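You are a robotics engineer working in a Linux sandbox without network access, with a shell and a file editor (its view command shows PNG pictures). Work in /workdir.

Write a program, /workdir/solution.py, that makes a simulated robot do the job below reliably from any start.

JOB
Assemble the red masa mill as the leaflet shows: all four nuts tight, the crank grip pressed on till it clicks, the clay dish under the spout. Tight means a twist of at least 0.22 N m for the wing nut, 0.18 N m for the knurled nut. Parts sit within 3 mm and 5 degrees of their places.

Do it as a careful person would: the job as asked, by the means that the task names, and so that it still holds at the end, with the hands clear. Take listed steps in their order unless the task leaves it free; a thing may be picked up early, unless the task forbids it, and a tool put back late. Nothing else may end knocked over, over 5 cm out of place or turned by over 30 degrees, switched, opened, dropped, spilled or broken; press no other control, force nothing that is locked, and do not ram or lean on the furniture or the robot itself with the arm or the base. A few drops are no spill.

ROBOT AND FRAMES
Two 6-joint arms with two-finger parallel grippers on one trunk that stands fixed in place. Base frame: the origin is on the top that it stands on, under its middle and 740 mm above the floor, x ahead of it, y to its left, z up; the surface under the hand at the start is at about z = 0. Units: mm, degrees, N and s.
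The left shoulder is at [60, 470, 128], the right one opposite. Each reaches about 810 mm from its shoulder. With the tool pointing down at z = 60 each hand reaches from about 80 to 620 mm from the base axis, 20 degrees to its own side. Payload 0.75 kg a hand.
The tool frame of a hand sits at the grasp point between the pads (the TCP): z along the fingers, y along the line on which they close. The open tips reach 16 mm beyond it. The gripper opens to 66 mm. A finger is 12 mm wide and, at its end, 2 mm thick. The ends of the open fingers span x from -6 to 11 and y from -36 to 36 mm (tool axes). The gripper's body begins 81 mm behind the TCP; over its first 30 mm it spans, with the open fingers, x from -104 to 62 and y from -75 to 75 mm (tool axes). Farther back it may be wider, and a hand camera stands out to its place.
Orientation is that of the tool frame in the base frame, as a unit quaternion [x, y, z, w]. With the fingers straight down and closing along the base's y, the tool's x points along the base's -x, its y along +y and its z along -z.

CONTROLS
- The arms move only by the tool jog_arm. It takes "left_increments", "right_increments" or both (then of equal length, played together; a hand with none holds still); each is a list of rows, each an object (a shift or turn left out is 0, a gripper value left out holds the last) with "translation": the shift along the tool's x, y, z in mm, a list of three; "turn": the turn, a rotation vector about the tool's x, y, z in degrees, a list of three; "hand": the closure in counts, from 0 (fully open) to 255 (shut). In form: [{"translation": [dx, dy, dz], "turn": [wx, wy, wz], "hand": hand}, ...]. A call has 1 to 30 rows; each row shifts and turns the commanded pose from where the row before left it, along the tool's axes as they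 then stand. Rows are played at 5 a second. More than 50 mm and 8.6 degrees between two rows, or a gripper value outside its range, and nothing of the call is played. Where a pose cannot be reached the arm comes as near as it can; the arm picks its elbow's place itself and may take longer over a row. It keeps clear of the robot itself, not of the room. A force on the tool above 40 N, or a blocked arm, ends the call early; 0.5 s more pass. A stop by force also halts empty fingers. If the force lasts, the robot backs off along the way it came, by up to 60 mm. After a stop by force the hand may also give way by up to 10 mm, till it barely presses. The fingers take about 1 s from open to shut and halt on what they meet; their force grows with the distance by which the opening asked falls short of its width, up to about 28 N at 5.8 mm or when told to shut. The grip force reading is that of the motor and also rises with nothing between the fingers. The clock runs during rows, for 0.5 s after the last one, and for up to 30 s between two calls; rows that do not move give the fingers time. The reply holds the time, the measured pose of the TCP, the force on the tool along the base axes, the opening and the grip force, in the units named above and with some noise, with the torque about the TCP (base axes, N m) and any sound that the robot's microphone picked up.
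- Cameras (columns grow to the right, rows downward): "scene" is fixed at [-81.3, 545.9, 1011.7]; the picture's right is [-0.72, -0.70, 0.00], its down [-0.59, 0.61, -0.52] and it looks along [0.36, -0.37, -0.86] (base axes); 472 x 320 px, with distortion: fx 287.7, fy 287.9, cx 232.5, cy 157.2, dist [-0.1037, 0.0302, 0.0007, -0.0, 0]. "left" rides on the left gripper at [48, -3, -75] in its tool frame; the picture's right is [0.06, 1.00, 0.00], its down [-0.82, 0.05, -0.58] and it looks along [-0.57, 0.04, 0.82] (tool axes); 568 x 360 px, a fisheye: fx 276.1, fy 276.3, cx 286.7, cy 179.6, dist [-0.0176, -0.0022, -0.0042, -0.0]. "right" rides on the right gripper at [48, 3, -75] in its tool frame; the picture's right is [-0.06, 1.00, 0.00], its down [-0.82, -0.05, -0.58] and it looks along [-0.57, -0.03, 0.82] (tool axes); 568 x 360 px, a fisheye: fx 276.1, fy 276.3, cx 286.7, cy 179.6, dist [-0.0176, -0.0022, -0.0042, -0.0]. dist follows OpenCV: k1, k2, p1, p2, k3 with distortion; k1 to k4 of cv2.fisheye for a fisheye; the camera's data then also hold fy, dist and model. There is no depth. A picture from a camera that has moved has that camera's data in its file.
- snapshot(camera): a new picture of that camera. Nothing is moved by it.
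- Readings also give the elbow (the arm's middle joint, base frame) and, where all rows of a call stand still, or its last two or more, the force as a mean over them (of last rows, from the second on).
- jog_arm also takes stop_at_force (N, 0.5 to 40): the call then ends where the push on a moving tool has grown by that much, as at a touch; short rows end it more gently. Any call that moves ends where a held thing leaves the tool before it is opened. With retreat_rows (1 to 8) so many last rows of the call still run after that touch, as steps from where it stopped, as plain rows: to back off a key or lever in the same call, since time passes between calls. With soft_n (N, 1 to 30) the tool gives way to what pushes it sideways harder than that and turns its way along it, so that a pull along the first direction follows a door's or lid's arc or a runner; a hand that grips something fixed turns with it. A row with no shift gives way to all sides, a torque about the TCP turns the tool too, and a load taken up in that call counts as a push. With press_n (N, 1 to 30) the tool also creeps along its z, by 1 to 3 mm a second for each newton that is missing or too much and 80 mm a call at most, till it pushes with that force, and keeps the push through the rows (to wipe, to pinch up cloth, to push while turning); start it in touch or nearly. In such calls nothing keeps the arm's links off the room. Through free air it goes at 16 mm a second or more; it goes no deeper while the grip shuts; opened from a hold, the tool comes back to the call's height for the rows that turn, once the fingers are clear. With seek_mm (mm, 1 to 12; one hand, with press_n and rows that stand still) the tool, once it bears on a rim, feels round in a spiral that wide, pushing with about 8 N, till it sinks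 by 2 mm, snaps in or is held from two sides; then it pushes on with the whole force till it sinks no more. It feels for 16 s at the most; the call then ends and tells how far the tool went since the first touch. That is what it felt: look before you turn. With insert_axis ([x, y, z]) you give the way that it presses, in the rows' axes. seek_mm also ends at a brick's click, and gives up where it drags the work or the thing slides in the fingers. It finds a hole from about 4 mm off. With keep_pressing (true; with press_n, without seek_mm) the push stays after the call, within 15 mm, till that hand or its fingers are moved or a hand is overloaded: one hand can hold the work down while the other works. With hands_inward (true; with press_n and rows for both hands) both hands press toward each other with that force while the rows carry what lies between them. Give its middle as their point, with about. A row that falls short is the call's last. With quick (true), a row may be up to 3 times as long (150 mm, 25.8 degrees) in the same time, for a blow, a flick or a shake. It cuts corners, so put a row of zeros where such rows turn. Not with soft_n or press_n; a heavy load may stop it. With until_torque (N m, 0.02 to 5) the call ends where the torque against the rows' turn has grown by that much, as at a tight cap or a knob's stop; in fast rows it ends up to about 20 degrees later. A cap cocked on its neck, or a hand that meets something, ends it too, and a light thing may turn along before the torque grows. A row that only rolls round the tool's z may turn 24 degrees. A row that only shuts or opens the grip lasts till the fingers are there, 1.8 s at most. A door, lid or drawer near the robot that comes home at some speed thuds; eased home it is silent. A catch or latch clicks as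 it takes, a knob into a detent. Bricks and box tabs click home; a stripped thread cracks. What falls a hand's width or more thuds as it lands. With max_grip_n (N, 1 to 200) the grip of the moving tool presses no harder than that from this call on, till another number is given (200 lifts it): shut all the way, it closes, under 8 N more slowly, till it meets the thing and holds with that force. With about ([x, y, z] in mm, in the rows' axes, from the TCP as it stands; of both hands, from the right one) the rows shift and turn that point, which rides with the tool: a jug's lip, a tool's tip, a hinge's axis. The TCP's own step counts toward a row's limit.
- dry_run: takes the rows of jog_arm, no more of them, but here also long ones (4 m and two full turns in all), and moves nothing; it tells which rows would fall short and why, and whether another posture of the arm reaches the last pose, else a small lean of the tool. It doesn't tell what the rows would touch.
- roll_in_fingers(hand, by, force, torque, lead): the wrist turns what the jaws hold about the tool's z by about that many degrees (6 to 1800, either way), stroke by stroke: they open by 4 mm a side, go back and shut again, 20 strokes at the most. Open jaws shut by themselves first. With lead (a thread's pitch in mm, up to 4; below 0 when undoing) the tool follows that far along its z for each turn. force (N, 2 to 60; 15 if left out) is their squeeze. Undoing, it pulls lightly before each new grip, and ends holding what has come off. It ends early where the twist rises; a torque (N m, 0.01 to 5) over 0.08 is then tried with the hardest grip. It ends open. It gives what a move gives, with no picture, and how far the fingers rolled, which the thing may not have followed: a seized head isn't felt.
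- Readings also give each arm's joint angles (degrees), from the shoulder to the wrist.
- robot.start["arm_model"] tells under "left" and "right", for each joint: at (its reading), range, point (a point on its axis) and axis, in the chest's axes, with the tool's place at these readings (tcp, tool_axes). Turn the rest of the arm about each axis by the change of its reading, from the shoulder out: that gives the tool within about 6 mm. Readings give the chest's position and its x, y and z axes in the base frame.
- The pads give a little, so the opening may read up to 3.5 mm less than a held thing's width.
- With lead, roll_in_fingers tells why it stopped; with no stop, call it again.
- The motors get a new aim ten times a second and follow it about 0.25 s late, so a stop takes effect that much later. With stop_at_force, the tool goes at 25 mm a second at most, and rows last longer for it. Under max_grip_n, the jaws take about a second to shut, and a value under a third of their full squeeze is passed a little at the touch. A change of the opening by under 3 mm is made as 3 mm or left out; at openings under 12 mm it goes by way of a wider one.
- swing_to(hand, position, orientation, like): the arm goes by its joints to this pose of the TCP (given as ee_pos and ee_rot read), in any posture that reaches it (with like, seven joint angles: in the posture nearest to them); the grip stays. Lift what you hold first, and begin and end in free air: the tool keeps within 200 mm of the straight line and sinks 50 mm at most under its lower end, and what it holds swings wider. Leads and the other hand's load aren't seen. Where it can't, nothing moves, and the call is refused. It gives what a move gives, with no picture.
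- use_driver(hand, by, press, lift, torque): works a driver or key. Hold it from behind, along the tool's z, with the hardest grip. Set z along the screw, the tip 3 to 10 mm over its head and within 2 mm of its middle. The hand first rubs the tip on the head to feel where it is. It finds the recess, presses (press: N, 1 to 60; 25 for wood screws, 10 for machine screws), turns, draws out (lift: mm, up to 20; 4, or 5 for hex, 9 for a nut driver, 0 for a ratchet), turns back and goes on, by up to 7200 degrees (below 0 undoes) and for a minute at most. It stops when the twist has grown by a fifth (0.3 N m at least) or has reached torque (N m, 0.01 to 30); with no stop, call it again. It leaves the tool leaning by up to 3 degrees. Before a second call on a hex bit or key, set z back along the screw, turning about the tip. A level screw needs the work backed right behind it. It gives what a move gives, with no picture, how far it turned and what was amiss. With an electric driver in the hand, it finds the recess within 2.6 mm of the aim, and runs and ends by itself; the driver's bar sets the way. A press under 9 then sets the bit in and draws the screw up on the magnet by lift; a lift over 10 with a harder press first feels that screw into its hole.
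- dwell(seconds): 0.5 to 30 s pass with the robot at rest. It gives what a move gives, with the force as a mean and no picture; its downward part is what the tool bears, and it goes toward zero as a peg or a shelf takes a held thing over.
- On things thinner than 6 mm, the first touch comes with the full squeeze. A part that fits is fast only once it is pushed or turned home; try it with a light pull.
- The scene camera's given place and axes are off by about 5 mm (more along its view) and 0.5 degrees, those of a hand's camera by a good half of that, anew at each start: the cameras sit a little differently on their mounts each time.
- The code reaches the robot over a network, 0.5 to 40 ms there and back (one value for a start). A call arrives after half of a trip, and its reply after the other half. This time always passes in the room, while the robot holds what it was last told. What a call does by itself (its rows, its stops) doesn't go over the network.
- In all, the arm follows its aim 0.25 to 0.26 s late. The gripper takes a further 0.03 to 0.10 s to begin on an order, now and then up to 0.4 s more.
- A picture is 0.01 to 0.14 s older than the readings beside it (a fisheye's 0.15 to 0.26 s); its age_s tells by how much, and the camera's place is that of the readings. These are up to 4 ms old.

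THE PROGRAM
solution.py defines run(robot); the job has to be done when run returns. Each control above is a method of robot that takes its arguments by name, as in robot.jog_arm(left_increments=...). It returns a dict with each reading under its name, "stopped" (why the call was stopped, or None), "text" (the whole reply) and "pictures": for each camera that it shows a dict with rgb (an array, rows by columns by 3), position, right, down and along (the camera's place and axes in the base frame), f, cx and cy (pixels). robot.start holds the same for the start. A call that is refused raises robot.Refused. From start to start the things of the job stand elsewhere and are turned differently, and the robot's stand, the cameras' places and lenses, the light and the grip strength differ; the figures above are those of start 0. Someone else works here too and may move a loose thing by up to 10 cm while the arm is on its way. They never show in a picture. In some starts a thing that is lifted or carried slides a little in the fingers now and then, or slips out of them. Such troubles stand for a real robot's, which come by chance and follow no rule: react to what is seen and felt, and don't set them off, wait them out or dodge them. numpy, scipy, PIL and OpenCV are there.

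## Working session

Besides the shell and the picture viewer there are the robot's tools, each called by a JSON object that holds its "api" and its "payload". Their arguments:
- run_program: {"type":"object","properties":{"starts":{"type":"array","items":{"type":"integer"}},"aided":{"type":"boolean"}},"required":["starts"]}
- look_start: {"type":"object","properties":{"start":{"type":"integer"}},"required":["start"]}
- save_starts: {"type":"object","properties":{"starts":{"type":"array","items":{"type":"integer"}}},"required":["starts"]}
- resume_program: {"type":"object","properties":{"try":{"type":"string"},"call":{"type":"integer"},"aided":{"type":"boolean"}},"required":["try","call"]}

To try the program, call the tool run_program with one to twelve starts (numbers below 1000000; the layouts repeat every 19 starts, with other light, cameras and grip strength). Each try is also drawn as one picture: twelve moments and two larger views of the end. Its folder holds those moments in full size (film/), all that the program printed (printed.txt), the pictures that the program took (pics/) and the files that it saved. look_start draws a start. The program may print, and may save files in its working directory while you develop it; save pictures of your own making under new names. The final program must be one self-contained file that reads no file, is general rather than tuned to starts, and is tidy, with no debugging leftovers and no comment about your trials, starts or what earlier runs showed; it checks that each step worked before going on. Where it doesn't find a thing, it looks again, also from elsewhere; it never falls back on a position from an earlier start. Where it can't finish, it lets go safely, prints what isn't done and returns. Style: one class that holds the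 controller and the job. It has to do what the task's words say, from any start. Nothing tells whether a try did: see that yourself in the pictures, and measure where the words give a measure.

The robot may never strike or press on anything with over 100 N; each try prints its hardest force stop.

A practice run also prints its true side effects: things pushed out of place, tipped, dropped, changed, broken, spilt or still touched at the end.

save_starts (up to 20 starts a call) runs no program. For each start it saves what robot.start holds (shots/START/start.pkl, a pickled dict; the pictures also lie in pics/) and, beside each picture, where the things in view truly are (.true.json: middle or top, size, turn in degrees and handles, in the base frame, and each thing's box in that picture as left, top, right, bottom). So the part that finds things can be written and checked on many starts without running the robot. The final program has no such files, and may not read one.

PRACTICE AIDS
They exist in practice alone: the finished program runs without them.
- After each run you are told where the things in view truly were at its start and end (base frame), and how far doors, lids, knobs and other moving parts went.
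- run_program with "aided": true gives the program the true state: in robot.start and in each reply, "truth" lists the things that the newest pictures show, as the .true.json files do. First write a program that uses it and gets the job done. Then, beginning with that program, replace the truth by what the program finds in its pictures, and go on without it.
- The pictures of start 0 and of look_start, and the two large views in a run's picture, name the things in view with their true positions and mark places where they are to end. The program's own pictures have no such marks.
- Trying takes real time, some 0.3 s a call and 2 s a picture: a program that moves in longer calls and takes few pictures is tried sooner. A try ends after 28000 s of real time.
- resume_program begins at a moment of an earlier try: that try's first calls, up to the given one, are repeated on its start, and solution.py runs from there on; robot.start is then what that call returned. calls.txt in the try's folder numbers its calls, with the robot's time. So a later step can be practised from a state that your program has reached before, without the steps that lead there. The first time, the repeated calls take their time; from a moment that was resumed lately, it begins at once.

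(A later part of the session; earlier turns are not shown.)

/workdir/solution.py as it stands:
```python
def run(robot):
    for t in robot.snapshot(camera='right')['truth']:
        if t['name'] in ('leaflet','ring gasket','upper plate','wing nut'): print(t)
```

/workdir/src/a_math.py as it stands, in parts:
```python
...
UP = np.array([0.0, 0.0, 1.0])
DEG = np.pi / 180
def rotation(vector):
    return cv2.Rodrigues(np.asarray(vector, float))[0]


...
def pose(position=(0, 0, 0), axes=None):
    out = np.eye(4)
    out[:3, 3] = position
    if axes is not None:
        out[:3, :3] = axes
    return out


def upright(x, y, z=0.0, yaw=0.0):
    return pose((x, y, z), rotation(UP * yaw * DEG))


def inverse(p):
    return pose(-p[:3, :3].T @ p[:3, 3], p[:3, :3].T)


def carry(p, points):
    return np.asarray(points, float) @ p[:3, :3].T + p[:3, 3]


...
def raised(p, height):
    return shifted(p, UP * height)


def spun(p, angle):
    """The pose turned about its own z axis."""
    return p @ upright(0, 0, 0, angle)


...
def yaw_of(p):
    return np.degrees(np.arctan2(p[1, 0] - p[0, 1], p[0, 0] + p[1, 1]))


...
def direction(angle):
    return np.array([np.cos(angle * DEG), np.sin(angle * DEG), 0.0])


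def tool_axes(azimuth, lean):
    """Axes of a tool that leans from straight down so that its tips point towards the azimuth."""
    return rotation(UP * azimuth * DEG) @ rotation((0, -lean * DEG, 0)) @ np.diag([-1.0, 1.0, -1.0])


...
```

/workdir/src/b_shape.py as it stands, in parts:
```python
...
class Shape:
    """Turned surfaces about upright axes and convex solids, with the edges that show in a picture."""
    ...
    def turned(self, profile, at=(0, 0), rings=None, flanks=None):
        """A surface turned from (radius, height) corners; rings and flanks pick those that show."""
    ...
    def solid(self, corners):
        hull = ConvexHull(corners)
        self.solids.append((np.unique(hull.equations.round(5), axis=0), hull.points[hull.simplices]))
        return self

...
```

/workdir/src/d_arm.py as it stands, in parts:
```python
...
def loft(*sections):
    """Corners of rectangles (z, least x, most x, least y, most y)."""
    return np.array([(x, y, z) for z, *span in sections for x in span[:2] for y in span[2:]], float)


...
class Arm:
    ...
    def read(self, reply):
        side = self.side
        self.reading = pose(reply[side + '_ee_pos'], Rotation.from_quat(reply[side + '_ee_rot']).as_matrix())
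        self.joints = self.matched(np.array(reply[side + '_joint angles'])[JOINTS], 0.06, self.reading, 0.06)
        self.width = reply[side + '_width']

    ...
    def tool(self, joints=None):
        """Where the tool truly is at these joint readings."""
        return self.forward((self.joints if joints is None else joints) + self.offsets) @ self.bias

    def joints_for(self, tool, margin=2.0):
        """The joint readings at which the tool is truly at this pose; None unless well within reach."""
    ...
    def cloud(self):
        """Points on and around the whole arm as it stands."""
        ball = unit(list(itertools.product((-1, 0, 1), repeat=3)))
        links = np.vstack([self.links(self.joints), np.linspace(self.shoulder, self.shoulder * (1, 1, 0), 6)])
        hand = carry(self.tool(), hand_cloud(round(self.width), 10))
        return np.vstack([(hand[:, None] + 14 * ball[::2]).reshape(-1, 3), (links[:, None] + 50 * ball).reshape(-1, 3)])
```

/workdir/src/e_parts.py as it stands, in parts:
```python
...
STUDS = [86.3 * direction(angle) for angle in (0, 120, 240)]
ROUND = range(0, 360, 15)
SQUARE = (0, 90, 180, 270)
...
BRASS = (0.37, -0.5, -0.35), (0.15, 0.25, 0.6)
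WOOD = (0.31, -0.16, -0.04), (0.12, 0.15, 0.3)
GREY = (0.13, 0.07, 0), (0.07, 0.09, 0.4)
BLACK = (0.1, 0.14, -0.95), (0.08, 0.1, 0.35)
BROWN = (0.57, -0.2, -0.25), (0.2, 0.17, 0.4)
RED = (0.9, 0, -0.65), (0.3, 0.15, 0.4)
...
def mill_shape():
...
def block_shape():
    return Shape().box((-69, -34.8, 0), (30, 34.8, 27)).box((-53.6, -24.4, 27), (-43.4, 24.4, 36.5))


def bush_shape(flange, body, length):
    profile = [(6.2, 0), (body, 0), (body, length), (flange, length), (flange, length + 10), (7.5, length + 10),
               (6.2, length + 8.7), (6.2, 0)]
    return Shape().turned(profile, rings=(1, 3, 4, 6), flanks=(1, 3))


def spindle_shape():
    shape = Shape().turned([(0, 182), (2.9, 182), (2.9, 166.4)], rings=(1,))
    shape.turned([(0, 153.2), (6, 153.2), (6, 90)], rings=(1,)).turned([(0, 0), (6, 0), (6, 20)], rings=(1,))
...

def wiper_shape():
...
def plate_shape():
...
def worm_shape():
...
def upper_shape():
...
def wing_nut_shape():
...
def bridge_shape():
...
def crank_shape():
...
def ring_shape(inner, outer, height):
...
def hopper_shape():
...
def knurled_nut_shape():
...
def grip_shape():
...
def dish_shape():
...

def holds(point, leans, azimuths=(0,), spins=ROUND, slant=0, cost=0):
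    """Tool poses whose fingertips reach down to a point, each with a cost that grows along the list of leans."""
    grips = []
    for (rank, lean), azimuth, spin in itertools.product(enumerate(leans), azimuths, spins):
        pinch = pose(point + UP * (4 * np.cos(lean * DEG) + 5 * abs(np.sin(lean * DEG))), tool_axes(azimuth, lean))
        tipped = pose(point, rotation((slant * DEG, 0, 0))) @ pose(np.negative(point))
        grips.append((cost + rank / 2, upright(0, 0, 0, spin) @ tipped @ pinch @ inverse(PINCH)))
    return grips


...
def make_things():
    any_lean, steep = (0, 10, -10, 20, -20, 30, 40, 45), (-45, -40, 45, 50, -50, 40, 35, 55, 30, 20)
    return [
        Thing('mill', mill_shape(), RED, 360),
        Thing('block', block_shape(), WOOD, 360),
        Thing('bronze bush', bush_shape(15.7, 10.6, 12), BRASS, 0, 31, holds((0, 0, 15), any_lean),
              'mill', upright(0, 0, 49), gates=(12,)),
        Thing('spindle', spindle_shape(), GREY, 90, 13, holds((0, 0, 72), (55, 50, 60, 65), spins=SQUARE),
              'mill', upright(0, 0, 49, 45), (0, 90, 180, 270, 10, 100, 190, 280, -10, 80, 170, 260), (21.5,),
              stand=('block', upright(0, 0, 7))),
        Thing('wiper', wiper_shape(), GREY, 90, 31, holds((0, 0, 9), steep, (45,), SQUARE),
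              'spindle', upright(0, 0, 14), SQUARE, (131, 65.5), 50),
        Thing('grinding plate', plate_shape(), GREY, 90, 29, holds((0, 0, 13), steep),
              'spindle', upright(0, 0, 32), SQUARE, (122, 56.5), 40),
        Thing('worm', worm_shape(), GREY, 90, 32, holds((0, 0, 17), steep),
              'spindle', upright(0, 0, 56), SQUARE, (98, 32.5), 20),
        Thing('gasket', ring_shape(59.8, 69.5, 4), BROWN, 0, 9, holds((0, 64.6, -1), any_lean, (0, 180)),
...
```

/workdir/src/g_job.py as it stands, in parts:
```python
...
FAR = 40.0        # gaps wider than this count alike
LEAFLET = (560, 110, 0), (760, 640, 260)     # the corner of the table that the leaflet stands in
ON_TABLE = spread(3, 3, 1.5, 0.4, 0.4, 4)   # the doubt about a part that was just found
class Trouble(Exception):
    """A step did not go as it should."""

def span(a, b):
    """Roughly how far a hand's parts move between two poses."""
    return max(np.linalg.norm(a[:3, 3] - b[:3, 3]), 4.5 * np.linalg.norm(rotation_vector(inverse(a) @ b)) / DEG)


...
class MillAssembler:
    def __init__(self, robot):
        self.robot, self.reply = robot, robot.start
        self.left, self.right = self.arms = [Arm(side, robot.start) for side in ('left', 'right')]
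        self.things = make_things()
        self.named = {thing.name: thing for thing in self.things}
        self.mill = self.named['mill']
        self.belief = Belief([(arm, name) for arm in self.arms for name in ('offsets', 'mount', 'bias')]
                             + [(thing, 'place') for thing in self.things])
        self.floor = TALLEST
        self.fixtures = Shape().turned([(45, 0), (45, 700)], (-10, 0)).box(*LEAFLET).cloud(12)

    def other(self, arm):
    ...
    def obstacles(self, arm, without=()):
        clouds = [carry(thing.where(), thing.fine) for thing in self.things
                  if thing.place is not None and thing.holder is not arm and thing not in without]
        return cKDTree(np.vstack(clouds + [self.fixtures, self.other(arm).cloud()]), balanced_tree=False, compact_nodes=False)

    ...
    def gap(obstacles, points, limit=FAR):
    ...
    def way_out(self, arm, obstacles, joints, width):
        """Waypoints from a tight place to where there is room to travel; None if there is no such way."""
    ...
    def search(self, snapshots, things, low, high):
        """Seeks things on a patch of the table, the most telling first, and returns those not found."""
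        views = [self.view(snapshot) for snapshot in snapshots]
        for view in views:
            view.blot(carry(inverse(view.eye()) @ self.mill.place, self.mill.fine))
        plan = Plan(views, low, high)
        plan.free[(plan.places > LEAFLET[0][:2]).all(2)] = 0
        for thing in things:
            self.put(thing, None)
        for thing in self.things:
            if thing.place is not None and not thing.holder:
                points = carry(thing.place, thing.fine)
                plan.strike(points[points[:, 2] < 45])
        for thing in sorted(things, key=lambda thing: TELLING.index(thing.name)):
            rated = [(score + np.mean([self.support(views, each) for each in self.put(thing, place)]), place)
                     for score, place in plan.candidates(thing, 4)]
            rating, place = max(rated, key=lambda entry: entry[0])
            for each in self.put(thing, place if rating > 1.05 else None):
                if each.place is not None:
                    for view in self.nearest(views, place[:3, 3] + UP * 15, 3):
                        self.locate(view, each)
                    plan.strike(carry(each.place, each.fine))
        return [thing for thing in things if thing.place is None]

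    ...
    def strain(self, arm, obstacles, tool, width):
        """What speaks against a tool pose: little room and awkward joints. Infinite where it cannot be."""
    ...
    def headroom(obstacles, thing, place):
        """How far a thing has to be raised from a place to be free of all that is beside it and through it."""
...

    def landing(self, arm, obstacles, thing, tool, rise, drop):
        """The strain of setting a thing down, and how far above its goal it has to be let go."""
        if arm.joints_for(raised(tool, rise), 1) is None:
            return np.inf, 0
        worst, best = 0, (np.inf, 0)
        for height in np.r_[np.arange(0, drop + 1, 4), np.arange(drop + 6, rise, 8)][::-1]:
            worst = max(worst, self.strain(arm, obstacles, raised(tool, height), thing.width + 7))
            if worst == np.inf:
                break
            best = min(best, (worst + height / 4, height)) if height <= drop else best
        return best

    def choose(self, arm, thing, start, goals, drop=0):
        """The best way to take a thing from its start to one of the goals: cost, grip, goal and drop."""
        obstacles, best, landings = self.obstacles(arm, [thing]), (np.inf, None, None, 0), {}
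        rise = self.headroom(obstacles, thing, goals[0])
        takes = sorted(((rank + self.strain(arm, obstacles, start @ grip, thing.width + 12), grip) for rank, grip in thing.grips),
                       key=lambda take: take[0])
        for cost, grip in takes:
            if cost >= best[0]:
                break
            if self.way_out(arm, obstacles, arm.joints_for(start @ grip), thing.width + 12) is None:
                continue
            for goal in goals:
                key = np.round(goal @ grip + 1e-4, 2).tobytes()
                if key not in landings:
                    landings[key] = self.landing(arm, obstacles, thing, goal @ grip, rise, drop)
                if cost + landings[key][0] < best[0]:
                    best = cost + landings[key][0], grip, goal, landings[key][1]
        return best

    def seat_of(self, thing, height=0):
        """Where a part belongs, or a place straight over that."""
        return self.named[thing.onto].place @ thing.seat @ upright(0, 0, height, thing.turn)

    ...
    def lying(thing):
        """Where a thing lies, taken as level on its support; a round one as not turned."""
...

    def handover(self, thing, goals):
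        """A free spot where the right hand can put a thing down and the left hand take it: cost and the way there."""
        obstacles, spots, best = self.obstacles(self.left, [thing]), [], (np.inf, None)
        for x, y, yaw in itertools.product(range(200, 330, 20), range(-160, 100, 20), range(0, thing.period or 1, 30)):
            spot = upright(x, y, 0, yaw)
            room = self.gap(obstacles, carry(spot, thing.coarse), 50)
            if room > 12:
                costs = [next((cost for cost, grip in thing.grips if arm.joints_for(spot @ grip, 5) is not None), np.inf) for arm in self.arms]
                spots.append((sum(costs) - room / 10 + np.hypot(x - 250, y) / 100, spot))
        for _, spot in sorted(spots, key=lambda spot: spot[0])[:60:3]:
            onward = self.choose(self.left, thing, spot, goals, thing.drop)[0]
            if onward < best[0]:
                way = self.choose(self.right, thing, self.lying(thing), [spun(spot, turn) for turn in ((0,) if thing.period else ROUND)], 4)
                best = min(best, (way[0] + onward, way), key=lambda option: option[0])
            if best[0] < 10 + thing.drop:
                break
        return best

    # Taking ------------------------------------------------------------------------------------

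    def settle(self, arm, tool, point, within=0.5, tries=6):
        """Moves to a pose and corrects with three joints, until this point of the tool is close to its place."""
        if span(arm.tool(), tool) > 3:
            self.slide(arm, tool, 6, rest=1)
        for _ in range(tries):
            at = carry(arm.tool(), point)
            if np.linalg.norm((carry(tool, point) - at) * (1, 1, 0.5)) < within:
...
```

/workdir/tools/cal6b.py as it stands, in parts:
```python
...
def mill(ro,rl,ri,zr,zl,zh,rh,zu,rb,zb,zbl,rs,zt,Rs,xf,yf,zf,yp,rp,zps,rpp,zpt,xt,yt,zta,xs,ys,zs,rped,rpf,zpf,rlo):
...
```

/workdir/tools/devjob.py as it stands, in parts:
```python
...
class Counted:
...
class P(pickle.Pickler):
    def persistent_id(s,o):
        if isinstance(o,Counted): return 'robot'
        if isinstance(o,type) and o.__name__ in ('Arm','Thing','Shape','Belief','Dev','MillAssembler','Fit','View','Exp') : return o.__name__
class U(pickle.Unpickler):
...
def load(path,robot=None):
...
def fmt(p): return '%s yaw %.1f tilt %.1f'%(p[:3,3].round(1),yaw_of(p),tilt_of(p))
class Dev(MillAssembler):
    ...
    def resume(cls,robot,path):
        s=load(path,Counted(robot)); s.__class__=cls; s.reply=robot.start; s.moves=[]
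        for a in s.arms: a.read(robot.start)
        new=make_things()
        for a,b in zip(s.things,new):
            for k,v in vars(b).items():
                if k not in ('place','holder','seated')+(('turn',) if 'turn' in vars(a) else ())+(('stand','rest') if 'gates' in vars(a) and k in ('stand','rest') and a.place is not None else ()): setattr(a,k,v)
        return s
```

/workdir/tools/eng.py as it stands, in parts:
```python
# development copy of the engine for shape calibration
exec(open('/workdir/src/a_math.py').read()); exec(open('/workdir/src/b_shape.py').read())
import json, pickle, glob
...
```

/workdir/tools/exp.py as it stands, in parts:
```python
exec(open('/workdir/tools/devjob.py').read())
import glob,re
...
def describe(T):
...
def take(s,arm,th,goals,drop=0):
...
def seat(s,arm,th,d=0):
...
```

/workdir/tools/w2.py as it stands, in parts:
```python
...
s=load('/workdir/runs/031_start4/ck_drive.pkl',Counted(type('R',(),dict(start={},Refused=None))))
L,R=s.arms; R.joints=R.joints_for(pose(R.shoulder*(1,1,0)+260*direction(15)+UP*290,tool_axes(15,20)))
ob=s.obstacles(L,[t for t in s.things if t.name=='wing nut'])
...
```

{"api": "resume_program", "payload": {"try": "031_start4", "call": 336, "aided": true}}

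```text
start 4: the program ran to its end; ended at 522 s after 1 calls; force stops 0; side effects: none; picture: runs/034_start4/film.png
truly, at the start (base frame, mm): bronze bush middle [342.0, -54.0, 11.0], turned -79.0 degrees; mill spindle middle [166.0, -300.0, 98.0], turned -64.0 degrees; masa wiper middle [247.0, 170.0, 9.0], turned -13.0 degrees; grinding plate middle [284.0, 328.0, 12.0], turned -93.0 degrees; corn hopper middle [456.0, 579.0, 35.0], turned -81.0 degrees; feed worm middle [304.0, -121.0, 17.0], turned -96.0 degrees; ring gasket middle [243.0, 505.0, 16.0], turned -89.0 degrees; upper plate middle [452.0, 352.0, 15.0], turned -90.0 degrees; bearing bridge middle [616.0, -201.0, 7.0], turned -98.0 degrees; nylon bush middle [363.0, -104.0, 12.0], turned -92.0 degrees; mill crank middle [490.0, -90.0, 15.0], turned -96.0 degrees; crank washer middle [144.0, -256.0, 39.0], turned -64.0 degrees; clay dish middle [340.0, -288.0, 19.0], turned -94.0 degrees; wing nut middle [187.0, -24.0, 10.0], turned -51.0 degrees; wing nut middle [130.0, -29.0, 10.0], turned -34.0 degrees; wing nut middle [226.0, -111.0, 10.0], turned -18.0 degrees
truly, at the end (base frame, mm): mill spindle middle [395.0, 90.0, 140.0], turned 120.0 degrees; corn hopper middle [456.0, 579.0, 35.0], turned -81.0 degrees; feed worm middle [395.0, 90.0, 122.0], turned -61.0 degrees; upper plate middle [389.0, 79.0, 109.0], turned 150.0 degrees; bearing bridge middle [616.0, -201.0, 7.0], turned -98.0 degrees; nylon bush middle [363.0, -104.0, 12.0], turned -92.0 degrees; mill crank middle [490.0, -90.0, 15.0], turned -96.0 degrees; crank washer middle [144.0, -254.0, 39.0], turned -64.0 degrees; clay dish middle [340.0, -288.0, 19.0], turned -94.0 degrees; wing nut middle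 [351.0, 165.0, 119.0], turned -133.0 degrees; wing nut middle [130.0, -29.0, 10.0], turned -34.0 degrees; wing nut middle [226.0, -111.0, 10.0], turned -18.0 degrees; knurled nut middle [226.0, 73.0, 9.0], turned -86.0 degrees; crank grip middle [302.0, 1.0, 21.0], turned -106.0 degrees; leaflet middle [644.0, 350.0, 133.0], turned -90.0 degrees; spindle block middle [156.0, -279.0, 19.0], turned -64.0 degrees
{'name': 'upper plate', 'centre': [389.0, 79.0, 109.0], 'size': [174.0, 173.0, 30.0], 'yaw': 150.0, 'tilt': 0, 'foot_top_z': [94.0, 124.0]}
{'name': 'wing nut', 'centre': [351.0, 165.0, 119.0], 'size': [34.0, 14.0, 19.0], 'yaw': -133.0, 'tilt': 0, 'foot_top_z': [110.0, 129.0]}
{'name': 'wing nut', 'centre': [130.0, -29.0, 10.0], 'size': [34.0, 14.0, 19.0], 'yaw': -34.0, 'tilt': 0, 'foot_top_z': [0.0, 19.0]}
{'name': 'wing nut', 'centre': [226.0, -111.0, 10.0], 'size': [34.0, 14.0, 19.0], 'yaw': -18.0, 'tilt': 0, 'foot_top_z': [0.0, 19.0]}
{'name': 'leaflet', 'centre': [644.0, 350.0, 133.0], 'size': [420.0, 193.0, 265.0], 'yaw': -90.0, 'tilt': 0, 'foot_top_z': [0.0, 265.0]}
```

```bash
cd /workdir; python - <<'EOF'
p='src/g_job.py'; t=open(p).read()
t=t.replace("LEAFLET = (560, 110, 0), (760, 640, 260)     # the corner of the table that the leaflet stands in",
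"LEAFLET = loft((0, 535, 760, 125, 600), (275, 670, 700, 125, 600))    # the corner that the leaflet leans in")
t=t.replace(".box(*LEAFLET).cloud(12)",".solid(LEAFLET).cloud(12)")
t=t.replace("plan.free[(plan.places > LEAFLET[0][:2]).all(2)] = 0","plan.free[(plan.places > LEAFLET[0, :2] + (10, 0)).all(2)] = 0")
open(p,'w').write(t)
p='tools/devjob.py'; t=open(p).read()
t=t.replace("        new=make_things()\n","        new=make_things(); s.fixtures=Shape().turned([(45, 0), (45, 700)], (-10, 0)).solid(LEAFLET).cloud(12)\n")
open(p,'w').write(t)
p='tools/w2.py'; t=open(p).read()
t=t.replace("L,R=s.arms;","s.fixtures=Shape().turned([(45, 0), (45, 700)], (-10, 0)).solid(LEAFLET).cloud(12)\nL,R=s.arms;").replace(">17",">22")
open(p,'w').write(t)
EOF
python tools/w2.py
```

```text
[394.1  93.2  48.7] yaw 124.7 tilt 0.0
 0   0 e30  99111299998355399999999999998455499
 4 240 e33  99321299999799699999999999999699799
 4 255 e36  99411199999677599999999999999577599
 4 270 e39  99522199999555499999999999999466499
 4 285 e41  99322279999344299999999999999344289
 4 300 e42  99223279999223289999999999999133189
 4 315 e42  99011289999111189999999999999121189
 4 330 e42  99110189999000089999999999997010089
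 4 345 e41  99110199997011199999999999996100199
 4 360 e40  97120199996100199999999999995000199
 8 240 e36  99822499999999999999999999999999999
 8 255 e41  99811289999999999999999999999999999
 8 270 e45  99811259999867579999999999999767689
12 240 e38  99933499999999999999999999999999999
12 255 e45  99911179999999999999999999999999999
12 270 e51  99911119999968769999999999999968789
12 285 e55  99921119989713319999999999999513319
16 240 e40  99977799999999999999999999999999999
16 255 e49  99963389999999999999999999999999999
16 270 e56  99941139989989989999998999999989979
20 240 e42  99999999999999999999999999999999999
20 255 e53  99966679899999999999999999999999999
20 270 e60  99972118718999999999991888999999932
```

```bash
cd /workdir; for d in runs/011_*; do echo $d $(stat -c %y $d/solution.py | cut -c12-19) $(stat -c %y $d/ck_ready.pkl | cut -c12-19) $(stat -c %y $d/film.png | cut -c12-19) $(tail -1 $d/calls.txt); grep checkpoint $d/printed.txt; done; nproc; for r in 022 023 025; do grep checkpoint runs/${r}_start4/printed.txt; done
```

```text
runs/011_start0 21:16:23 21:18:49 00:00:00 43 82.1 s snapshot
[43 82s] checkpoint ready call 43 cpu 13 real 114
runs/011_start10 21:14:59 21:17:58 00:00:00 45 86.6 s snapshot
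[45 87s] checkpoint ready call 45 cpu 15 real 129
runs/011_start11 21:15:42 21:18:33 00:00:00 44 83.5 s snapshot
[44 84s] checkpoint ready call 44 cpu 14 real 123
runs/011_start12 21:15:00 21:17:55 00:00:00 43 82.1 s snapshot
[43 82s] checkpoint ready call 43 cpu 14 real 124
runs/011_start13 21:16:28 21:19:10 00:00:00 44 87.2 s snapshot
[44 87s] checkpoint ready call 44 cpu 14 real 124
runs/011_start14 21:15:00 21:17:54 00:00:00 43 82.1 s snapshot
[43 82s] checkpoint ready call 43 cpu 14 real 124
runs/011_start15 21:15:43 21:18:27 00:00:00 43 81.9 s snapshot
[43 82s] checkpoint ready call 43 cpu 15 real 120
runs/011_start16 21:15:44 21:18:34 00:00:00 45 88.1 s snapshot
[45 88s] checkpoint ready call 45 cpu 14 real 125
runs/011_start17 21:14:59 21:18:02 00:00:00 45 87.0 s snapshot
[45 87s] checkpoint ready call 45 cpu 15 real 129
runs/011_start18 21:15:41 21:18:32 00:00:00 43 83.3 s snapshot
[43 83s] checkpoint ready call 43 cpu 14 real 123
runs/011_start9 21:16:26 21:19:02 00:00:00 43 82.6 s snapshot
[43 82s] checkpoint ready call 43 cpu 13 real 120
2
[26 135s] checkpoint bush call 26 cpu 5 real 75
[35 190s] checkpoint spindle call 35 cpu 4 real 85
[70 236s] checkpoint wiper call 70 cpu 7 real 156
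[112 299s] checkpoint plate call 112 cpu 13 real 254
[158 362s] checkpoint worm call 158 cpu 16 real 372
[27 407s] checkpoint gasket call 27 cpu 8 real 61
[73 467s] checkpoint upper call 73 cpu 12 real 154
```

```bash
cd /workdir
cat > tools/p2.py <<'EOF'
exec(open('/workdir/tools/exp.py').read())
os.chdir('/workdir/v')
def found(n):
    s=load(f'/workdir/v/found{n}.pkl',Counted(type('R',(),dict(start={},Refused=None))))
    for a,b in zip(s.things,make_things()):
        for k,v in vars(b).items():
            if k!="place": setattr(a,k,v)
    s.fixtures=Shape().turned([(45, 0), (45, 700)], (-10, 0)).solid(LEAFLET).cloud(12)
    if not getattr(s,'newmill',0): s.mill.place=raised(s.mill.place,-2); s.newmill=1
    for a in s.arms: a.joints=a.joints_for(pose(a.shoulder*(1,1,0)+260*direction(15*np.sign(a.shoulder[1]))+UP*290,tool_axes(15*np.sign(a.shoulder[1]),20)))
    s.floor=0; return s
if __name__=='__main__' and len(sys.argv)>1 and 'p2' in sys.argv[0]:
  for n in map(int,sys.argv[1:]):
    s=found(n); L,R=s.arms; N=s.named; b=N['bronze bush']; b.place=s.seat_of(b); sp=N['spindle']; p0=sp.place; print(n,fmt(p0),fmt(N['wiper'].place))
    for yaw in range(0,90,10):
        sp.place=p0; sp.seat=upright(0,0,49,yaw); out=[]
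        for th,a in ((sp,R),(N['wiper'],L)):
            goals=[spun(s.seat_of(th),t) for t in SQUARE]
            c,g,goal,d=s.choose(a,th,s.lying(th),goals,th.drop)
            out.append('%5.1f [%s -> %s] %d'%(c,describe(s.lying(th)@g),describe(goal@g),d) if g is not None else 'none')
            sp.place=s.seat_of(sp)
        print('  ',yaw,' | '.join(out))
EOF
python tools/p2.py 4 7
```

```text
4 [ 165.5 -297.     6.7] yaw -63.2 tilt 0.4 [245.1 172.8  -1.2] yaw 76.8 tilt 0.1
   0 none |  19.2 [20@-58 -> 20@-45] 24
   10   3.9 [55@-153 -> 55@10] 0 |  19.2 [20@-58 -> 20@-35] 24
   20   3.7 [55@-153 -> 55@20] 0 |  19.2 [20@-58 -> 20@-25] 24
   30   3.7 [55@-153 -> 55@30] 0 |  19.2 [20@-58 -> 20@-15] 24
   40  18.0 [50@-153 -> 50@40] 0 |  19.2 [20@-58 -> 20@-5] 24
   50 none |  19.2 [20@-58 -> 20@5] 24
   60 none |  19.3 [20@-58 -> 20@15] 24
   70 none |  19.3 [20@-58 -> 20@25] 24
   80 none |  19.5 [20@-58 -> 20@35] 24
7 [ 206.1 -293.1    6.8] yaw -68.1 tilt 0.2 [217.9 157.5  -0.9] yaw 21.8 tilt 0.2
   0 none |  17.5 [30@-113 -> 30@-46] 48
   10   4.0 [55@-158 -> 55@9] 0 |  11.1 [45@-113 -> 45@-36] 8
   20   3.8 [55@-158 -> 55@19] 0 |   8.6 [45@-113 -> 45@-26] 16
   30   3.8 [55@-158 -> 55@29] 0 |   7.8 [45@-113 -> 45@-16] 12
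   40  17.2 [65@-158 -> 65@39] 0 |   7.8 [45@-113 -> 45@-6] 12
   50 none |   7.8 [45@-113 -> 45@4] 12
   60 none |   7.8 [45@-113 -> 45@14] 12
   70 none |   8.6 [45@-113 -> 45@24] 16
   80 none |  10.4 [45@-113 -> 45@34] 8
```

```bash
cd /workdir; python - <<'EOF'
p='src/g_job.py'; t=open(p).read()
# obstacles may leave out the other arm
t=t.replace("""        return cKDTree(np.vstack(clouds + [self.fixtures, self.other(arm).cloud()]), balanced_tree=False, compact_nodes=False)""",
"""        clouds += [] if self.other(arm) in without else [self.other(arm).cloud()]
        return cKDTree(np.vstack(clouds + [self.fixtures]), balanced_tree=False, compact_nodes=False)""")
t=t.replace("obstacles, best, landings = self.obstacles(arm, [thing]), (np.inf, None, None, 0), {}","obstacles, best, landings = self.obstacles(arm, [thing, self.other(arm)]), Way(np.inf), {}")
t=t.replace('''        """The best way to take a thing from its start to one of the goals: cost, grip, goal and drop."""''','''        """The best way for an arm to take a thing from its start to one of the goals."""''')
t=t.replace("""            if cost >= best[0]:
                break
            if self.way_out""","""            if cost >= best.cost:
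                break
            if self.way_out""")
t=t.replace("""                if cost + landings[key][0] < best[0]:
                    best = cost + landings[key][0], grip, goal, landings[key][1]""","""                if cost + landings[key][0] < best.cost:
                    best = Way(cost + landings[key][0], arm, grip, goal, landings[key][1])""")
t=t.replace('''def span(a, b):''','''@dataclasses.dataclass(order=True)
class Way:
    """How an arm takes a thing to a goal, over which it lets go by the drop. Ways compare by their cost."""

    cost: float
    arm: Arm = dataclasses.field(default=None, compare=False)
    grip: np.ndarray = dataclasses.field(default=None, compare=False)
    goal: np.ndarray = dataclasses.field(default=None, compare=False)
    drop: float = 0
    final: bool = True


def span(a, b):''')
a=t.index("    def handover(self"); b=t.index("    # Taking ---")
t=t[:a]+'''    def restaging(self, thing, goals):
        """The best way to a free spot from which the left hand can take a thing on to its seat."""
        obstacles, spots, best = self.obstacles(self.left, [thing, self.right]), [], Way(np.inf)
        arms = [arm for arm in self.arms if any(arm.joints_for(self.lying(thing) @ grip, 4) is not None for _, grip in thing.grips)]
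        for x, y, yaw in itertools.product(range(200, 330, 20), range(-160, 340, 20), range(0, thing.period or 1, 30)):
            spot = upright(x, y, 0, yaw)
            room = self.gap(obstacles, carry(spot, thing.coarse), 50)
            if room > 12:
                costs = [next((cost for cost, grip in thing.grips if arm.joints_for(spot @ grip, 5) is not None), np.inf)
                         for arm in (self.left, arms[0])]
                spots.append((sum(costs) - room / 10 + np.hypot(x - 250, y) / 100, spot))
        for _, spot in sorted(spots, key=lambda spot: spot[0])[:60:3]:
            onward = self.choose(self.left, thing, spot, goals, thing.drop).cost
            for arm in arms if onward < best.cost else ():
                way = self.choose(arm, thing, self.lying(thing), [spun(spot, turn) for turn in ((0,) if thing.period else ROUND)], 4)
                best = min(best, dataclasses.replace(way, cost=way.cost + onward + 3, final=False))
            if best.cost < 12 + thing.drop / 4:
                break
        return best

    def plan(self, thing):
        """The best way to bring a part to its seat: by either hand, or by way of a better spot on the table."""
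        thing.turn = 0
        goals, best = [spun(self.seat_of(thing), turn) for turn in thing.turns], Way(np.inf)
        for arm, handicap in zip(self.arms, (0, 3)):
            if best.cost > 8 + thing.drop / 4:
                way = self.choose(arm, thing, self.lying(thing), goals, thing.drop)
                best = min(best, dataclasses.replace(way, cost=way.cost + handicap))
        if best.cost > 12 + thing.drop / 4 and thing.name not in ('spindle', 'dish'):
            best = min(best, self.restaging(thing, goals))
        if best.arm is None:
            raise Trouble(f'no hand can bring the {thing.name} to its place')
        thing.turn = yaw_of(inverse(self.seat_of(thing)) @ best.goal) * best.final
        return best

'''+t[b:]
open(p,'w').write(t)
p='src/e_parts.py'; t=open(p).read()
t=t.replace("'mill', upright(0, 0, 49, 45), (0, 90, 180, 270, 10, 100, 190, 280, -10, 80, 170, 260), (21.5,),","'mill', upright(0, 0, 49, 28), SQUARE, (21.5,),")
open(p,'w').write(t)
EOF
cat > tools/p1.py <<'EOF'
exec(open('/workdir/tools/p2.py').read())
for n in map(int,sys.argv[1:]):
    s=found(n); print('start',n)
    for th in s.things[2:]:
        out=[]; t=time.time(); p0=th.place[:2,3].round()
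        if th.name=='crank': th.turns=(270,)
        for k in range(3):
            try: w=s.plan(th)
            except Trouble as e: out.append('NONE'); break
            out.append('%s %.1f [%s -> %s] drop %d'%(w.arm.side[0],w.cost,describe(s.lying(th)@w.grip),describe(w.goal@w.grip),w.drop)+('' if w.final else ' stage %s'%w.goal[:2,3]))
            th.stand=None; th.rest=0; th.place=w.goal
            if w.final: break
        print('  %-14s'%th.name,p0,' | '.join(out),'%.0fs'%(time.time()-t),flush=True)
        th.place=s.seat_of(th); th.seated=True
EOF
sed -i "s/'Arm','Thing'/'Way','Arm','Thing'/" tools/devjob.py
python tools/p1.py 4 > v/o4.txt & python tools/p1.py 18 > v/o18.txt; wait; cat v/o4.txt v/o18.txt
```

```text
start 4
  bronze bush    [342. -51.] l 4.6 [-20@15 -> -20@-165] drop 0 1s
  spindle        [ 165. -297.] r 6.7 [55@-153 -> 55@28] drop 0 0s
  wiper          [245. 173.] l 19.6 [20@-58 -> 20@-17] drop 24 0s
  grinding plate [281. 332.] l 1.3 [-45@57 -> -45@13] drop 0 1s
  worm           [ 304. -119.] l 3.0 [45@-51 -> 45@-17] drop 0 1s
  gasket         [240. 508.] l 4.9 [-20@165 -> -20@60] drop 8 8s
  upper plate    [437. 356.] l 1.3 [-45@105 -> -45@-15] drop 0 2s
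  wing nut       [ 226. -109.] l 11.3 [20@-154 -> 20@-30] drop 0 1s
  wing nut       [185. -24.] l 5.4 [-10@160 -> -10@90] drop 0 1s
  wing nut       [129. -30.] l 7.0 [30@161 -> 30@-30] drop 0 0s
  hopper         [454. 584.] l 0.5 [33@90 -> 33@-30] drop 0 1s
  bridge         [ 616. -197.] r 10.8 [45@52 -> 45@60] drop 0 0s
  nylon bush     [ 363. -102.] l 4.4 [30@-30 -> 30@-32] drop 0 1s
  crank          [495. -33.] r 11.3 [10@84 -> 10@120] drop 4 stage [220. -20.] | l 4.4 [20@-60 -> 20@28] drop 0 4s
  washer         [ 146. -255.] r 10.9 [40@-165 -> 40@58] drop 4 1s
  knurled nut    [225.  75.] l 1.7 [10@-45 -> 10@-47] drop 0 1s
  crank grip     [301.   4.] l 2.4 [20@-15 -> 20@-32] drop 0 1s
  dish           [ 340. -285.] r 3.6 [17@-90 -> 17@60] drop 0 1s
start 18
  bronze bush    [340. -48.] l 4.5 [-20@15 -> -20@-165] drop 0 1s
  spindle        [ 129. -196.] r 5.7 [55@161 -> 55@28] drop 0 0s
  wiper          [213. 136.] l 4.9 [-40@-108 -> -40@-17] drop 4 1s
  grinding plate [246. 320.] l 1.1 [-45@104 -> -45@28] drop 0 2s
  worm           [166. -11.] l 1.5 [-45@172 -> -45@-2] drop 0 1s
  gasket         [247. 511.] l 4.9 [-20@165 -> -20@60] drop 8 8s
  upper plate    [439. 353.] l 1.4 [-45@105 -> -45@-15] drop 0 1s
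  wing nut       [202. -80.] l 6.0 [-10@180 -> -10@-105] drop 0 0s
  wing nut       [281. -58.] l 3.7 [0@-173 -> 0@-105] drop 0 1s
  wing nut       [ 362. -106.] r 6.7 [10@32 -> 10@15] drop 0 1s
  hopper         [447. 579.] l 0.5 [33@-105 -> 34@-60] drop 0 1s
  bridge         [ 546. -222.] r 10.7 [45@85 -> 45@60] drop 0 0s
  nylon bush     [ 247. -223.] l 6.3 [45@-90 -> 45@-47] drop 0 1s
  crank          [474.  27.] NONE 7s
  washer         [ 146. -151.] r 10.0 [40@150 -> 40@58] drop 4 1s
  knurled nut    [288.  -7.] l 2.7 [20@-15 -> 20@-47] drop 0 1s
  crank grip     [ 417. -100.] r 3.5 [0@60 -> 0@75] drop 0 stage [240.   0.] | l 0.2 [0@-75 -> 0@-62] drop 0 4s
  dish           [ 327. -332.] r 3.6 [17@-90 -> 17@60] drop 0 1s
```

```bash
cd /workdir; python - <<'EOF'
p='src/g_job.py'; t=open(p).read()
a=t.index("    def restaging(self"); b=t.index("    def plan(self")
t=t[:a]+'''    def restaging(self, arm, thing, goals):
        """The best way for an arm to put a thing on a free spot from which the left hand can take it to its seat."""
        obstacles, start, spots, best = self.obstacles(arm, [thing, self.other(arm)]), self.lying(thing), [], Way(np.inf)
        takes = [grip for grip in thing.grips if self.strain(arm, obstacles, start @ grip.tool, grip.width + 12) < 30]
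        for x, y, yaw in itertools.product(range(200, 330, 20), range(-160, 340, 20), range(0, thing.period or 1, 30)):
            spot = upright(x, y, 0, yaw)
            room = self.gap(obstacles, carry(spot, thing.coarse), 50) if takes else 0
            if room > 12:
                costs = [next((grip.cost for grip in grips if hand.joints_for(spot @ grip.tool, 5) is not None), np.inf)
                         for hand, grips in ((arm, takes if thing.period else thing.grips), (self.left, thing.grips))]
                spots.append((sum(costs) - room / 10 + np.hypot(x - 250, y) / 100, spot))
        for _, spot in sorted(spots, key=lambda spot: spot[0])[:60:3]:
            onward = self.choose(self.left, thing, spot, goals, thing.drop)
            if onward.cost < best.cost:
                way = self.choose(arm, thing, start, [spun(spot, turn) for turn in ((0,) if thing.period else ROUND)], 4)
                best = min(best, dataclasses.replace(way, cost=way.cost + onward.cost + 3, final=False))
                if best.cost < 12 + onward.drop / 4:
                    break
        return best

'''+t[b:]
t=t.replace("""            if best.cost > 8 + thing.drop / 4:
                way = self.choose(arm, thing, self.lying(thing), goals, thing.drop)
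                best = min(best, dataclasses.replace(way, cost=way.cost + handicap))
        if best.cost > 12 + thing.drop / 4 and thing.name not in ('spindle', 'dish'):
            best = min(best, self.restaging(thing, goals))
""","""            if best.cost > 8 + best.drop / 4:
                way = self.choose(arm, thing, self.lying(thing), goals, thing.drop)
                best = min(best, dataclasses.replace(way, cost=way.cost + handicap))
        for arm in self.arms:
            if best.final and best.cost > 12 + best.drop / 4 and thing.name != 'spindle':
                best = min(best, self.restaging(arm, thing, goals))
""")
a=t.index("    def landing(self"); b=t.index("    def seat_of(self")
t=t[:a]+'''    def landing(self, arm, obstacles, tool, width, rise, drop):
        """The strain of setting a thing down, and how far above its goal it has to be let go."""
        if arm.joints_for(raised(tool, rise), 1) is None:
            return np.inf, 0
        worst, best = 0, (np.inf, 0)
        for height in np.r_[np.arange(0, drop + 1, 4), np.arange(drop + 6, rise, 8)][::-1]:
            worst = max(worst, self.strain(arm, obstacles, raised(tool, height), width + 7))
            if worst == np.inf:
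                break
            best = min(best, (worst + height / 4, height)) if height <= drop else best
        return best

    def choose(self, arm, thing, start, goals, drop=0):
        """The best way for an arm to take a thing from its start to one of the goals."""
        obstacles, best, landings = self.obstacles(arm, [thing, self.other(arm)]), Way(np.inf), {}
        rise = self.headroom(obstacles, thing, goals[0])
        takes = [(grip.cost + self.strain(arm, obstacles, start @ grip.tool, grip.width + 12), grip) for grip in thing.grips]
        for cost, grip in sorted(takes, key=lambda take: take[0]):
            if cost >= best.cost:
                break
            if self.way_out(arm, obstacles, arm.joints_for(start @ grip.tool), grip.width + 12) is None:
                continue
            for goal in goals:
                key = np.round(goal @ grip.tool + 1e-4, 2).tobytes()
                if key not in landings:
                    landings[key] = self.landing(arm, obstacles, goal @ grip.tool, grip.width, rise, drop)
                if cost + landings[key][0] < best.cost:
                    best = Way(cost + landings[key][0], arm, grip, goal, landings[key][1])
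        return best

'''+t[b:]
t=t.replace("    grip: np.ndarray = dataclasses.field(default=None, compare=False)","    grip: Grip = dataclasses.field(default=None, compare=False)")
open(p,'w').write(t)

p='src/e_parts.py'; t=open(p).read()
a=t.index("def holds(")
t=t[:a]+'''Grip = collections.namedtuple('Grip', 'cost tool width')


def holds(width, point, leans, azimuths=(0,), spins=ROUND, slant=0, cost=0):
    """Grips whose fingertips reach down to a point, with a cost that grows along the list of leans."""
    grips = []
    for (rank, lean), azimuth, spin in itertools.product(enumerate(leans), azimuths, spins):
        pinch = pose(point + UP * (4 * np.cos(lean * DEG) + 5 * abs(np.sin(lean * DEG))), tool_axes(azimuth, lean))
        tipped = pose(point, rotation((slant * DEG, 0, 0))) @ pose(np.negative(point))
        grips.append(Grip(cost + rank / 2, upright(0, 0, 0, spin) @ tipped @ pinch @ inverse(PINCH), width))
    return grips


@dataclasses.dataclass(eq=False)
class Thing:
    """A part: its looks, how it is held and fitted, and its place in the base frame or in a hand."""

    name: str
    shape: Shape
    colour: tuple
    period: float = 0           # the turn after which it looks the same; 0 if it is round
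    grips: list = ()
    onto: str = 'mill'          # what it is fitted to
    seat: np.ndarray = None     # its place on that
    turns: tuple = ROUND        # the turns at which it fits its seat
    gates: tuple = ()           # heights over the seat at which it enters a narrow fit
    perch: float = 0            # the height over the seat at which it rests before it is screwed or pressed home
    drop: float = 0             # how far above the seat the fingers may have to let go
    rest: float = 0             # its height as it lies ready
    stand: tuple = None         # what it lies ready on, and where on that
    place: np.ndarray = None
    holder: Arm = None
    turn: float = 0
    seated: bool = False

    def __post_init__(self):
        self.fine, self.coarse = self.shape.cloud(3), self.shape.cloud(8)
        self.size = np.linalg.norm(self.coarse, axis=1).max()

    def where(self):
        return self.place if self.holder is None else self.holder.tool() @ self.place


def make_things():
    """The mill, the block that the spindle stands in, and the parts in the order of the leaflet."""
    any_lean, steep = (0, 10, -10, 20, -20, 30, 40, 45), (-45, -40, 45, 50, -50, 40, 35, 55, 30, 20)
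    wing_nut_grips = [grip for spin in (0, 15, -15, 30, -30, 45, -45)
                      for grip in holds(13, (0, 0, 3), any_lean, (0, 180), (spin,), cost=(spin / 25) ** 2)]
    crank_grips = [grip for x in (26, 50, 80) for grip in holds(13, (x, 0, 3), any_lean, (0, 180), (0,), cost=x / 13 - 2)]
    return [
        Thing('mill', mill_shape(), RED, 360),
        Thing('block', block_shape(), WOOD, 360),
        Thing('bronze bush', bush_shape(15.7, 10.6, 12), BRASS, 0, holds(31, (0, 0, 15), any_lean),
              'mill', upright(0, 0, 49), gates=(12,)),
        Thing('spindle', spindle_shape(), GREY, 90, holds(13, (0, 0, 72), (55, 50, 60, 65), spins=SQUARE),
              'mill', upright(0, 0, 49, 28), SQUARE, (21.5,), stand=('block', upright(0, 0, 7))),
        Thing('wiper', wiper_shape(), GREY, 90, holds(31, (0, 0, 9), steep, (45,), SQUARE),
              'spindle', upright(0, 0, 14), SQUARE, (139, 74), drop=50),
        Thing('grinding plate', plate_shape(), GREY, 90, holds(29, (0, 0, 13), steep),
              'spindle', upright(0, 0, 32), SQUARE, (121, 56), drop=40),
        Thing('worm', worm_shape(), GREY, 90, holds(32, (0, 0, 17), steep),
              'spindle', upright(0, 0, 56), SQUARE, (97, 32), drop=20),
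        Thing('gasket', ring_shape(59.8, 69.5, 4), BROWN, 0, holds(9, (0, 64.6, -1), any_lean, (0, 180)),
              'mill', upright(0, 0, 90), drop=10, rest=14),
        Thing('upper plate', upper_shape(), GREY, 120, holds(53, (0, 0, 14), steep),
              'mill', upright(0, 0, 94), (0, 120, 240), (45, 22)),
        *(Thing('wing nut', wing_nut_shape(), BRASS, 180, wing_nut_grips,
                'mill', pose(stud + UP * 104), gates=(12,), perch=6) for stud in STUDS),
        Thing('hopper', hopper_shape(), GREY, 0, holds(2, (0, 52.8, 56.7), (0, 10, -10), (0, 180), slant=-33.5),
              'mill', upright(0, 0, 104), gates=(20,)),
        Thing('bridge', bridge_shape(), RED, 180, holds(36, (0, 0, 4), any_lean, spins=(0, 180))
              + holds(36, (0, 0, 4), any_lean, spins=(-30, 30, 150, 210), cost=2),
              'mill', upright(0, 0, 180.7, 90), (0, 180), (18,)),
        Thing('nylon bush', bush_shape(14.7, 9.6, 14), BLACK, 0, holds(29, (0, 0, 17), any_lean),
              'spindle', upright(0, 0, 131.7), gates=(34.7, 21.3, 14)),
        Thing('crank', crank_shape(), GREY, 360, crank_grips + holds(7, (110.5, 0, 12), any_lean, range(0, 360, 30), (0,), cost=6),
              'spindle', upright(0, 0, 155.7), SQUARE, (26.3, 10.7)),
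        Thing('washer', ring_shape(3.4, 11.9, 3), GREY, 0, holds(23, (0, 0, -2), any_lean),
              'spindle', upright(0, 0, 169.7), gates=(12.3,), drop=8, stand=('block', upright(-48.5, 0, 37))),
        Thing('knurled nut', knurled_nut_shape(), BLACK, 0, holds(27, (0, 0, 4), any_lean),
              'spindle', upright(0, 0, 172.7), gates=(9.3,), perch=4),
        Thing('crank grip', grip_shape(), BROWN, 0, holds(24, (0, 0, 16), any_lean),
              'crank', upright(110.5, 0, 8.9), gates=(20.6,), perch=4),
        Thing('dish', dish_shape(), BROWN, 0, holds(3, (0, 49.3, 25), (0, 10, 20, -10), (0, 180), slant=-17),
              'mill', upright(-110, 0, 0)),
    ]
'''
open(p,'w').write(t)
p='src/a_math.py'; t=open(p).read()
t="import collections\n"+t
open(p,'w').write(t)
p='tools/p1.py'; t=open(p).read()
t=t.replace("@w.grip)","@w.grip.tool)")
open(p,'w').write(t)
EOF
sed -i "s/'Way','Arm'/'Grip','Way','Arm'/" tools/devjob.py
python tools/p1.py 0 1 2 3 4 5 6 7 8 > v/o4.txt & python tools/p1.py 9 10 11 12 13 14 15 16 17 18 > v/o18.txt; wait; cat v/o4.txt v/o18.txt | awk '/start/{s=$2;next} {c=0; for(i=1;i<=NF;i++) if(($i=="l"||$i=="r")&&$(i+1)>c) c=$(i+1); if(c>11||/NONE/||/stage/) print s,$0}'
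```

```text
0   bridge         [ 523. -190.] r 11.4 [45@62 -> 45@61] drop 0 1s
0   crank          [ 418. -106.] r 11.8 [10@-85 -> 10@120] drop 4 stage [240.  40.] | l 4.7 [-20@120 -> -20@29] drop 0 13s
1   crank          [478. -57.] r 11.8 [0@111 -> 0@120] drop 4 stage [240. -40.] | l 5.4 [10@-60 -> 10@28] drop 0 15s
2   wiper          [279. 132.] l 12.6 [30@-10 -> 30@-16] drop 28 0s
2   wing nut       [ 218. -181.] l 11.2 [40@-125 -> 40@1] drop 0 1s
2   crank          [430. -77.] r 8.2 [0@-63 -> 0@90] drop 4 stage [240.   0.] | l 2.1 [0@-90 -> 0@-61] drop 0 10s
2   washer         [ 185. -278.] r 11.4 [40@-165 -> 40@59] drop 4 1s
3   crank          [484.  51.] r 14.6 [10@44 -> 10@60] drop 0 stage [260. -40.] | l 4.3 [20@-60 -> 20@29] drop 0 22s
4   wiper          [245. 173.] l 12.6 [20@-58 -> 20@-75] drop 0 stage [200. 200.] | l 3.6 [-40@105 -> -40@-17] drop 4 2s
4   wing nut       [ 226. -109.] l 11.3 [20@-154 -> 20@-30] drop 0 1s
4   crank          [495. -33.] r 10.7 [10@84 -> 10@120] drop 4 stage [220. -20.] | l 4.2 [20@-60 -> 20@28] drop 0 11s
5   wiper          [245. 160.] l 12.3 [40@-78 -> 40@-17] drop 16 1s
5   wing nut       [ 207. -180.] r 10.9 [0@-1 -> 0@150] drop 4 stage [260. -80.] | l 5.1 [10@-60 -> 10@-46] drop 0 5s
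5   bridge         [ 558. -207.] r 11.3 [45@76 -> 45@90] drop 0 0s
5   crank          [450. -74.] r 10.9 [0@84 -> 0@60] drop 4 stage [240. -80.] | l 5.3 [30@-120 -> 30@28] drop 0 32s
5   crank grip     [468.  -3.] r 9.9 [40@90 -> 40@120] drop 0 stage [240.   0.] | l 2.4 [20@-75 -> 20@-33] drop 0 4s
6   wing nut       [304.  27.] r 23.3 [45@87 -> 45@45] drop 0 23s
6   bridge         [ 524. -134.] r 7.4 [0@81 -> 0@120] drop 0 stage [240. -20.] | l 2.1 [10@-60 -> 10@-90] drop 0 2s
6   crank          [436. -75.] r 10.4 [0@79 -> 0@90] drop 4 stage [240.  20.] | l 4.8 [20@-90 -> 20@28] drop 0 16s
7   crank          [496. -75.] r 11.3 [0@67 -> 0@120] drop 4 stage [220.   0.] | l 5.4 [20@-60 -> 20@27] drop 0 13s
7   washer         [ 188. -247.] r 11.1 [40@-165 -> 40@57] drop 4 1s
7   crank grip     [461. -14.] r 8.7 [-20@105 -> -20@150] drop 0 stage [240.   0.] | l 2.3 [20@-75 -> 20@-33] drop 0 3s
8   crank          [486. -57.] r 9.9 [10@65 -> 10@30] drop 4 stage [260.   0.] | l 3.7 [20@-150 -> 20@-63] drop 0 13s
9   wiper          [210. 171.] l 11.4 [35@-159 -> 35@-18] drop 24 1s
9   bridge         [ 593. -222.] r 11.2 [45@69 -> 45@89] drop 0 0s
9   crank          [494. -98.] r 10.6 [0@85 -> 0@60] drop 4 stage [240. -20.] | l 4.9 [20@-120 -> 20@27] drop 0 14s
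9   crank grip     [ 433. -118.] r 5.5 [0@60 -> 0@75] drop 0 stage [240.   0.] | l 2.3 [20@-60 -> 20@-33] drop 0 18s
10   crank          [435. -93.] r 12.3 [0@-92 -> 0@90] drop 4 stage [220.  20.] | l 5.4 [-20@90 -> -20@28] drop 0 23s
11   wing nut       [ 239. -191.] r 11.4 [10@-4 -> 10@75] drop 0 stage [240. 120.] | l 3.5 [10@-90 -> 10@-31] drop 0 10s
11   crank          [484. -41.] r 11.8 [0@74 -> 0@-0] drop 4 stage [240.   0.] | l 5.2 [20@180 -> 20@27] drop 0 11s
12   wiper          [284. 163.] l 14.0 [45@-65 -> 45@-17] drop 12 0s
12   crank          [470. -77.] r 10.1 [0@56 -> 0@90] drop 4 stage [260. -60.] | l 4.4 [20@-90 -> 20@28] drop 0 13s
12   crank grip     [456.  13.] r 10.1 [40@105 -> 40@120] drop 0 stage [240.   0.] | l 2.1 [20@-90 -> 20@-32] drop 0 4s
13   crank          [440. -84.] r 8.9 [0@75 -> 0@90] drop 4 stage [240.   0.] | l 3.3 [20@-90 -> 20@-62] drop 0 13s
14   bridge         [ 504. -216.] r 11.4 [45@66 -> 45@60] drop 0 0s
14   crank          [ 425. -103.] r 10.8 [10@89 -> 10@120] drop 4 stage [220.   0.] | l 4.6 [20@-60 -> 20@28] drop 0 11s
15   bridge         [ 499. -255.] r 8.6 [0@83 -> 0@150] drop 0 stage [220. -20.] | l 3.8 [-10@150 -> -10@-91] drop 0 2s
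15   crank          [ 434. -121.] r 10.9 [0@84 -> 0@120] drop 4 stage [240. -60.] | l 5.3 [20@-60 -> 20@27] drop 0 14s
15   crank grip     [475.   5.] r 10.1 [40@105 -> 40@120] drop 0 stage [240.   0.] | l 2.4 [20@-60 -> 20@-33] drop 0 3s
16   bridge         [ 490. -121.] r 11.1 [45@93 -> 45@91] drop 0 0s
16   crank          [405. -87.] r 11.5 [20@96 -> 20@60] drop 4 stage [260. -20.] | l 4.1 [20@-120 -> 20@29] drop 0 21s
17   bridge         [ 503. -246.] r 11.3 [45@77 -> 45@90] drop 0 0s
17   crank          [417. -85.] r 11.7 [20@86 -> 20@90] drop 4 stage [280. -60.] | l 4.4 [20@-90 -> 20@28] drop 0 17s
18   crank          [474.  27.] r 15.3 [10@29 -> 10@30] drop 0 stage [300. -80.] | l 4.6 [20@-60 -> 20@28] drop 0 10s
18   crank grip     [ 417. -100.] r 5.4 [0@60 -> 0@75] drop 0 stage [240.   0.] | l 2.2 [20@-60 -> 20@-32] drop 0 4s
```

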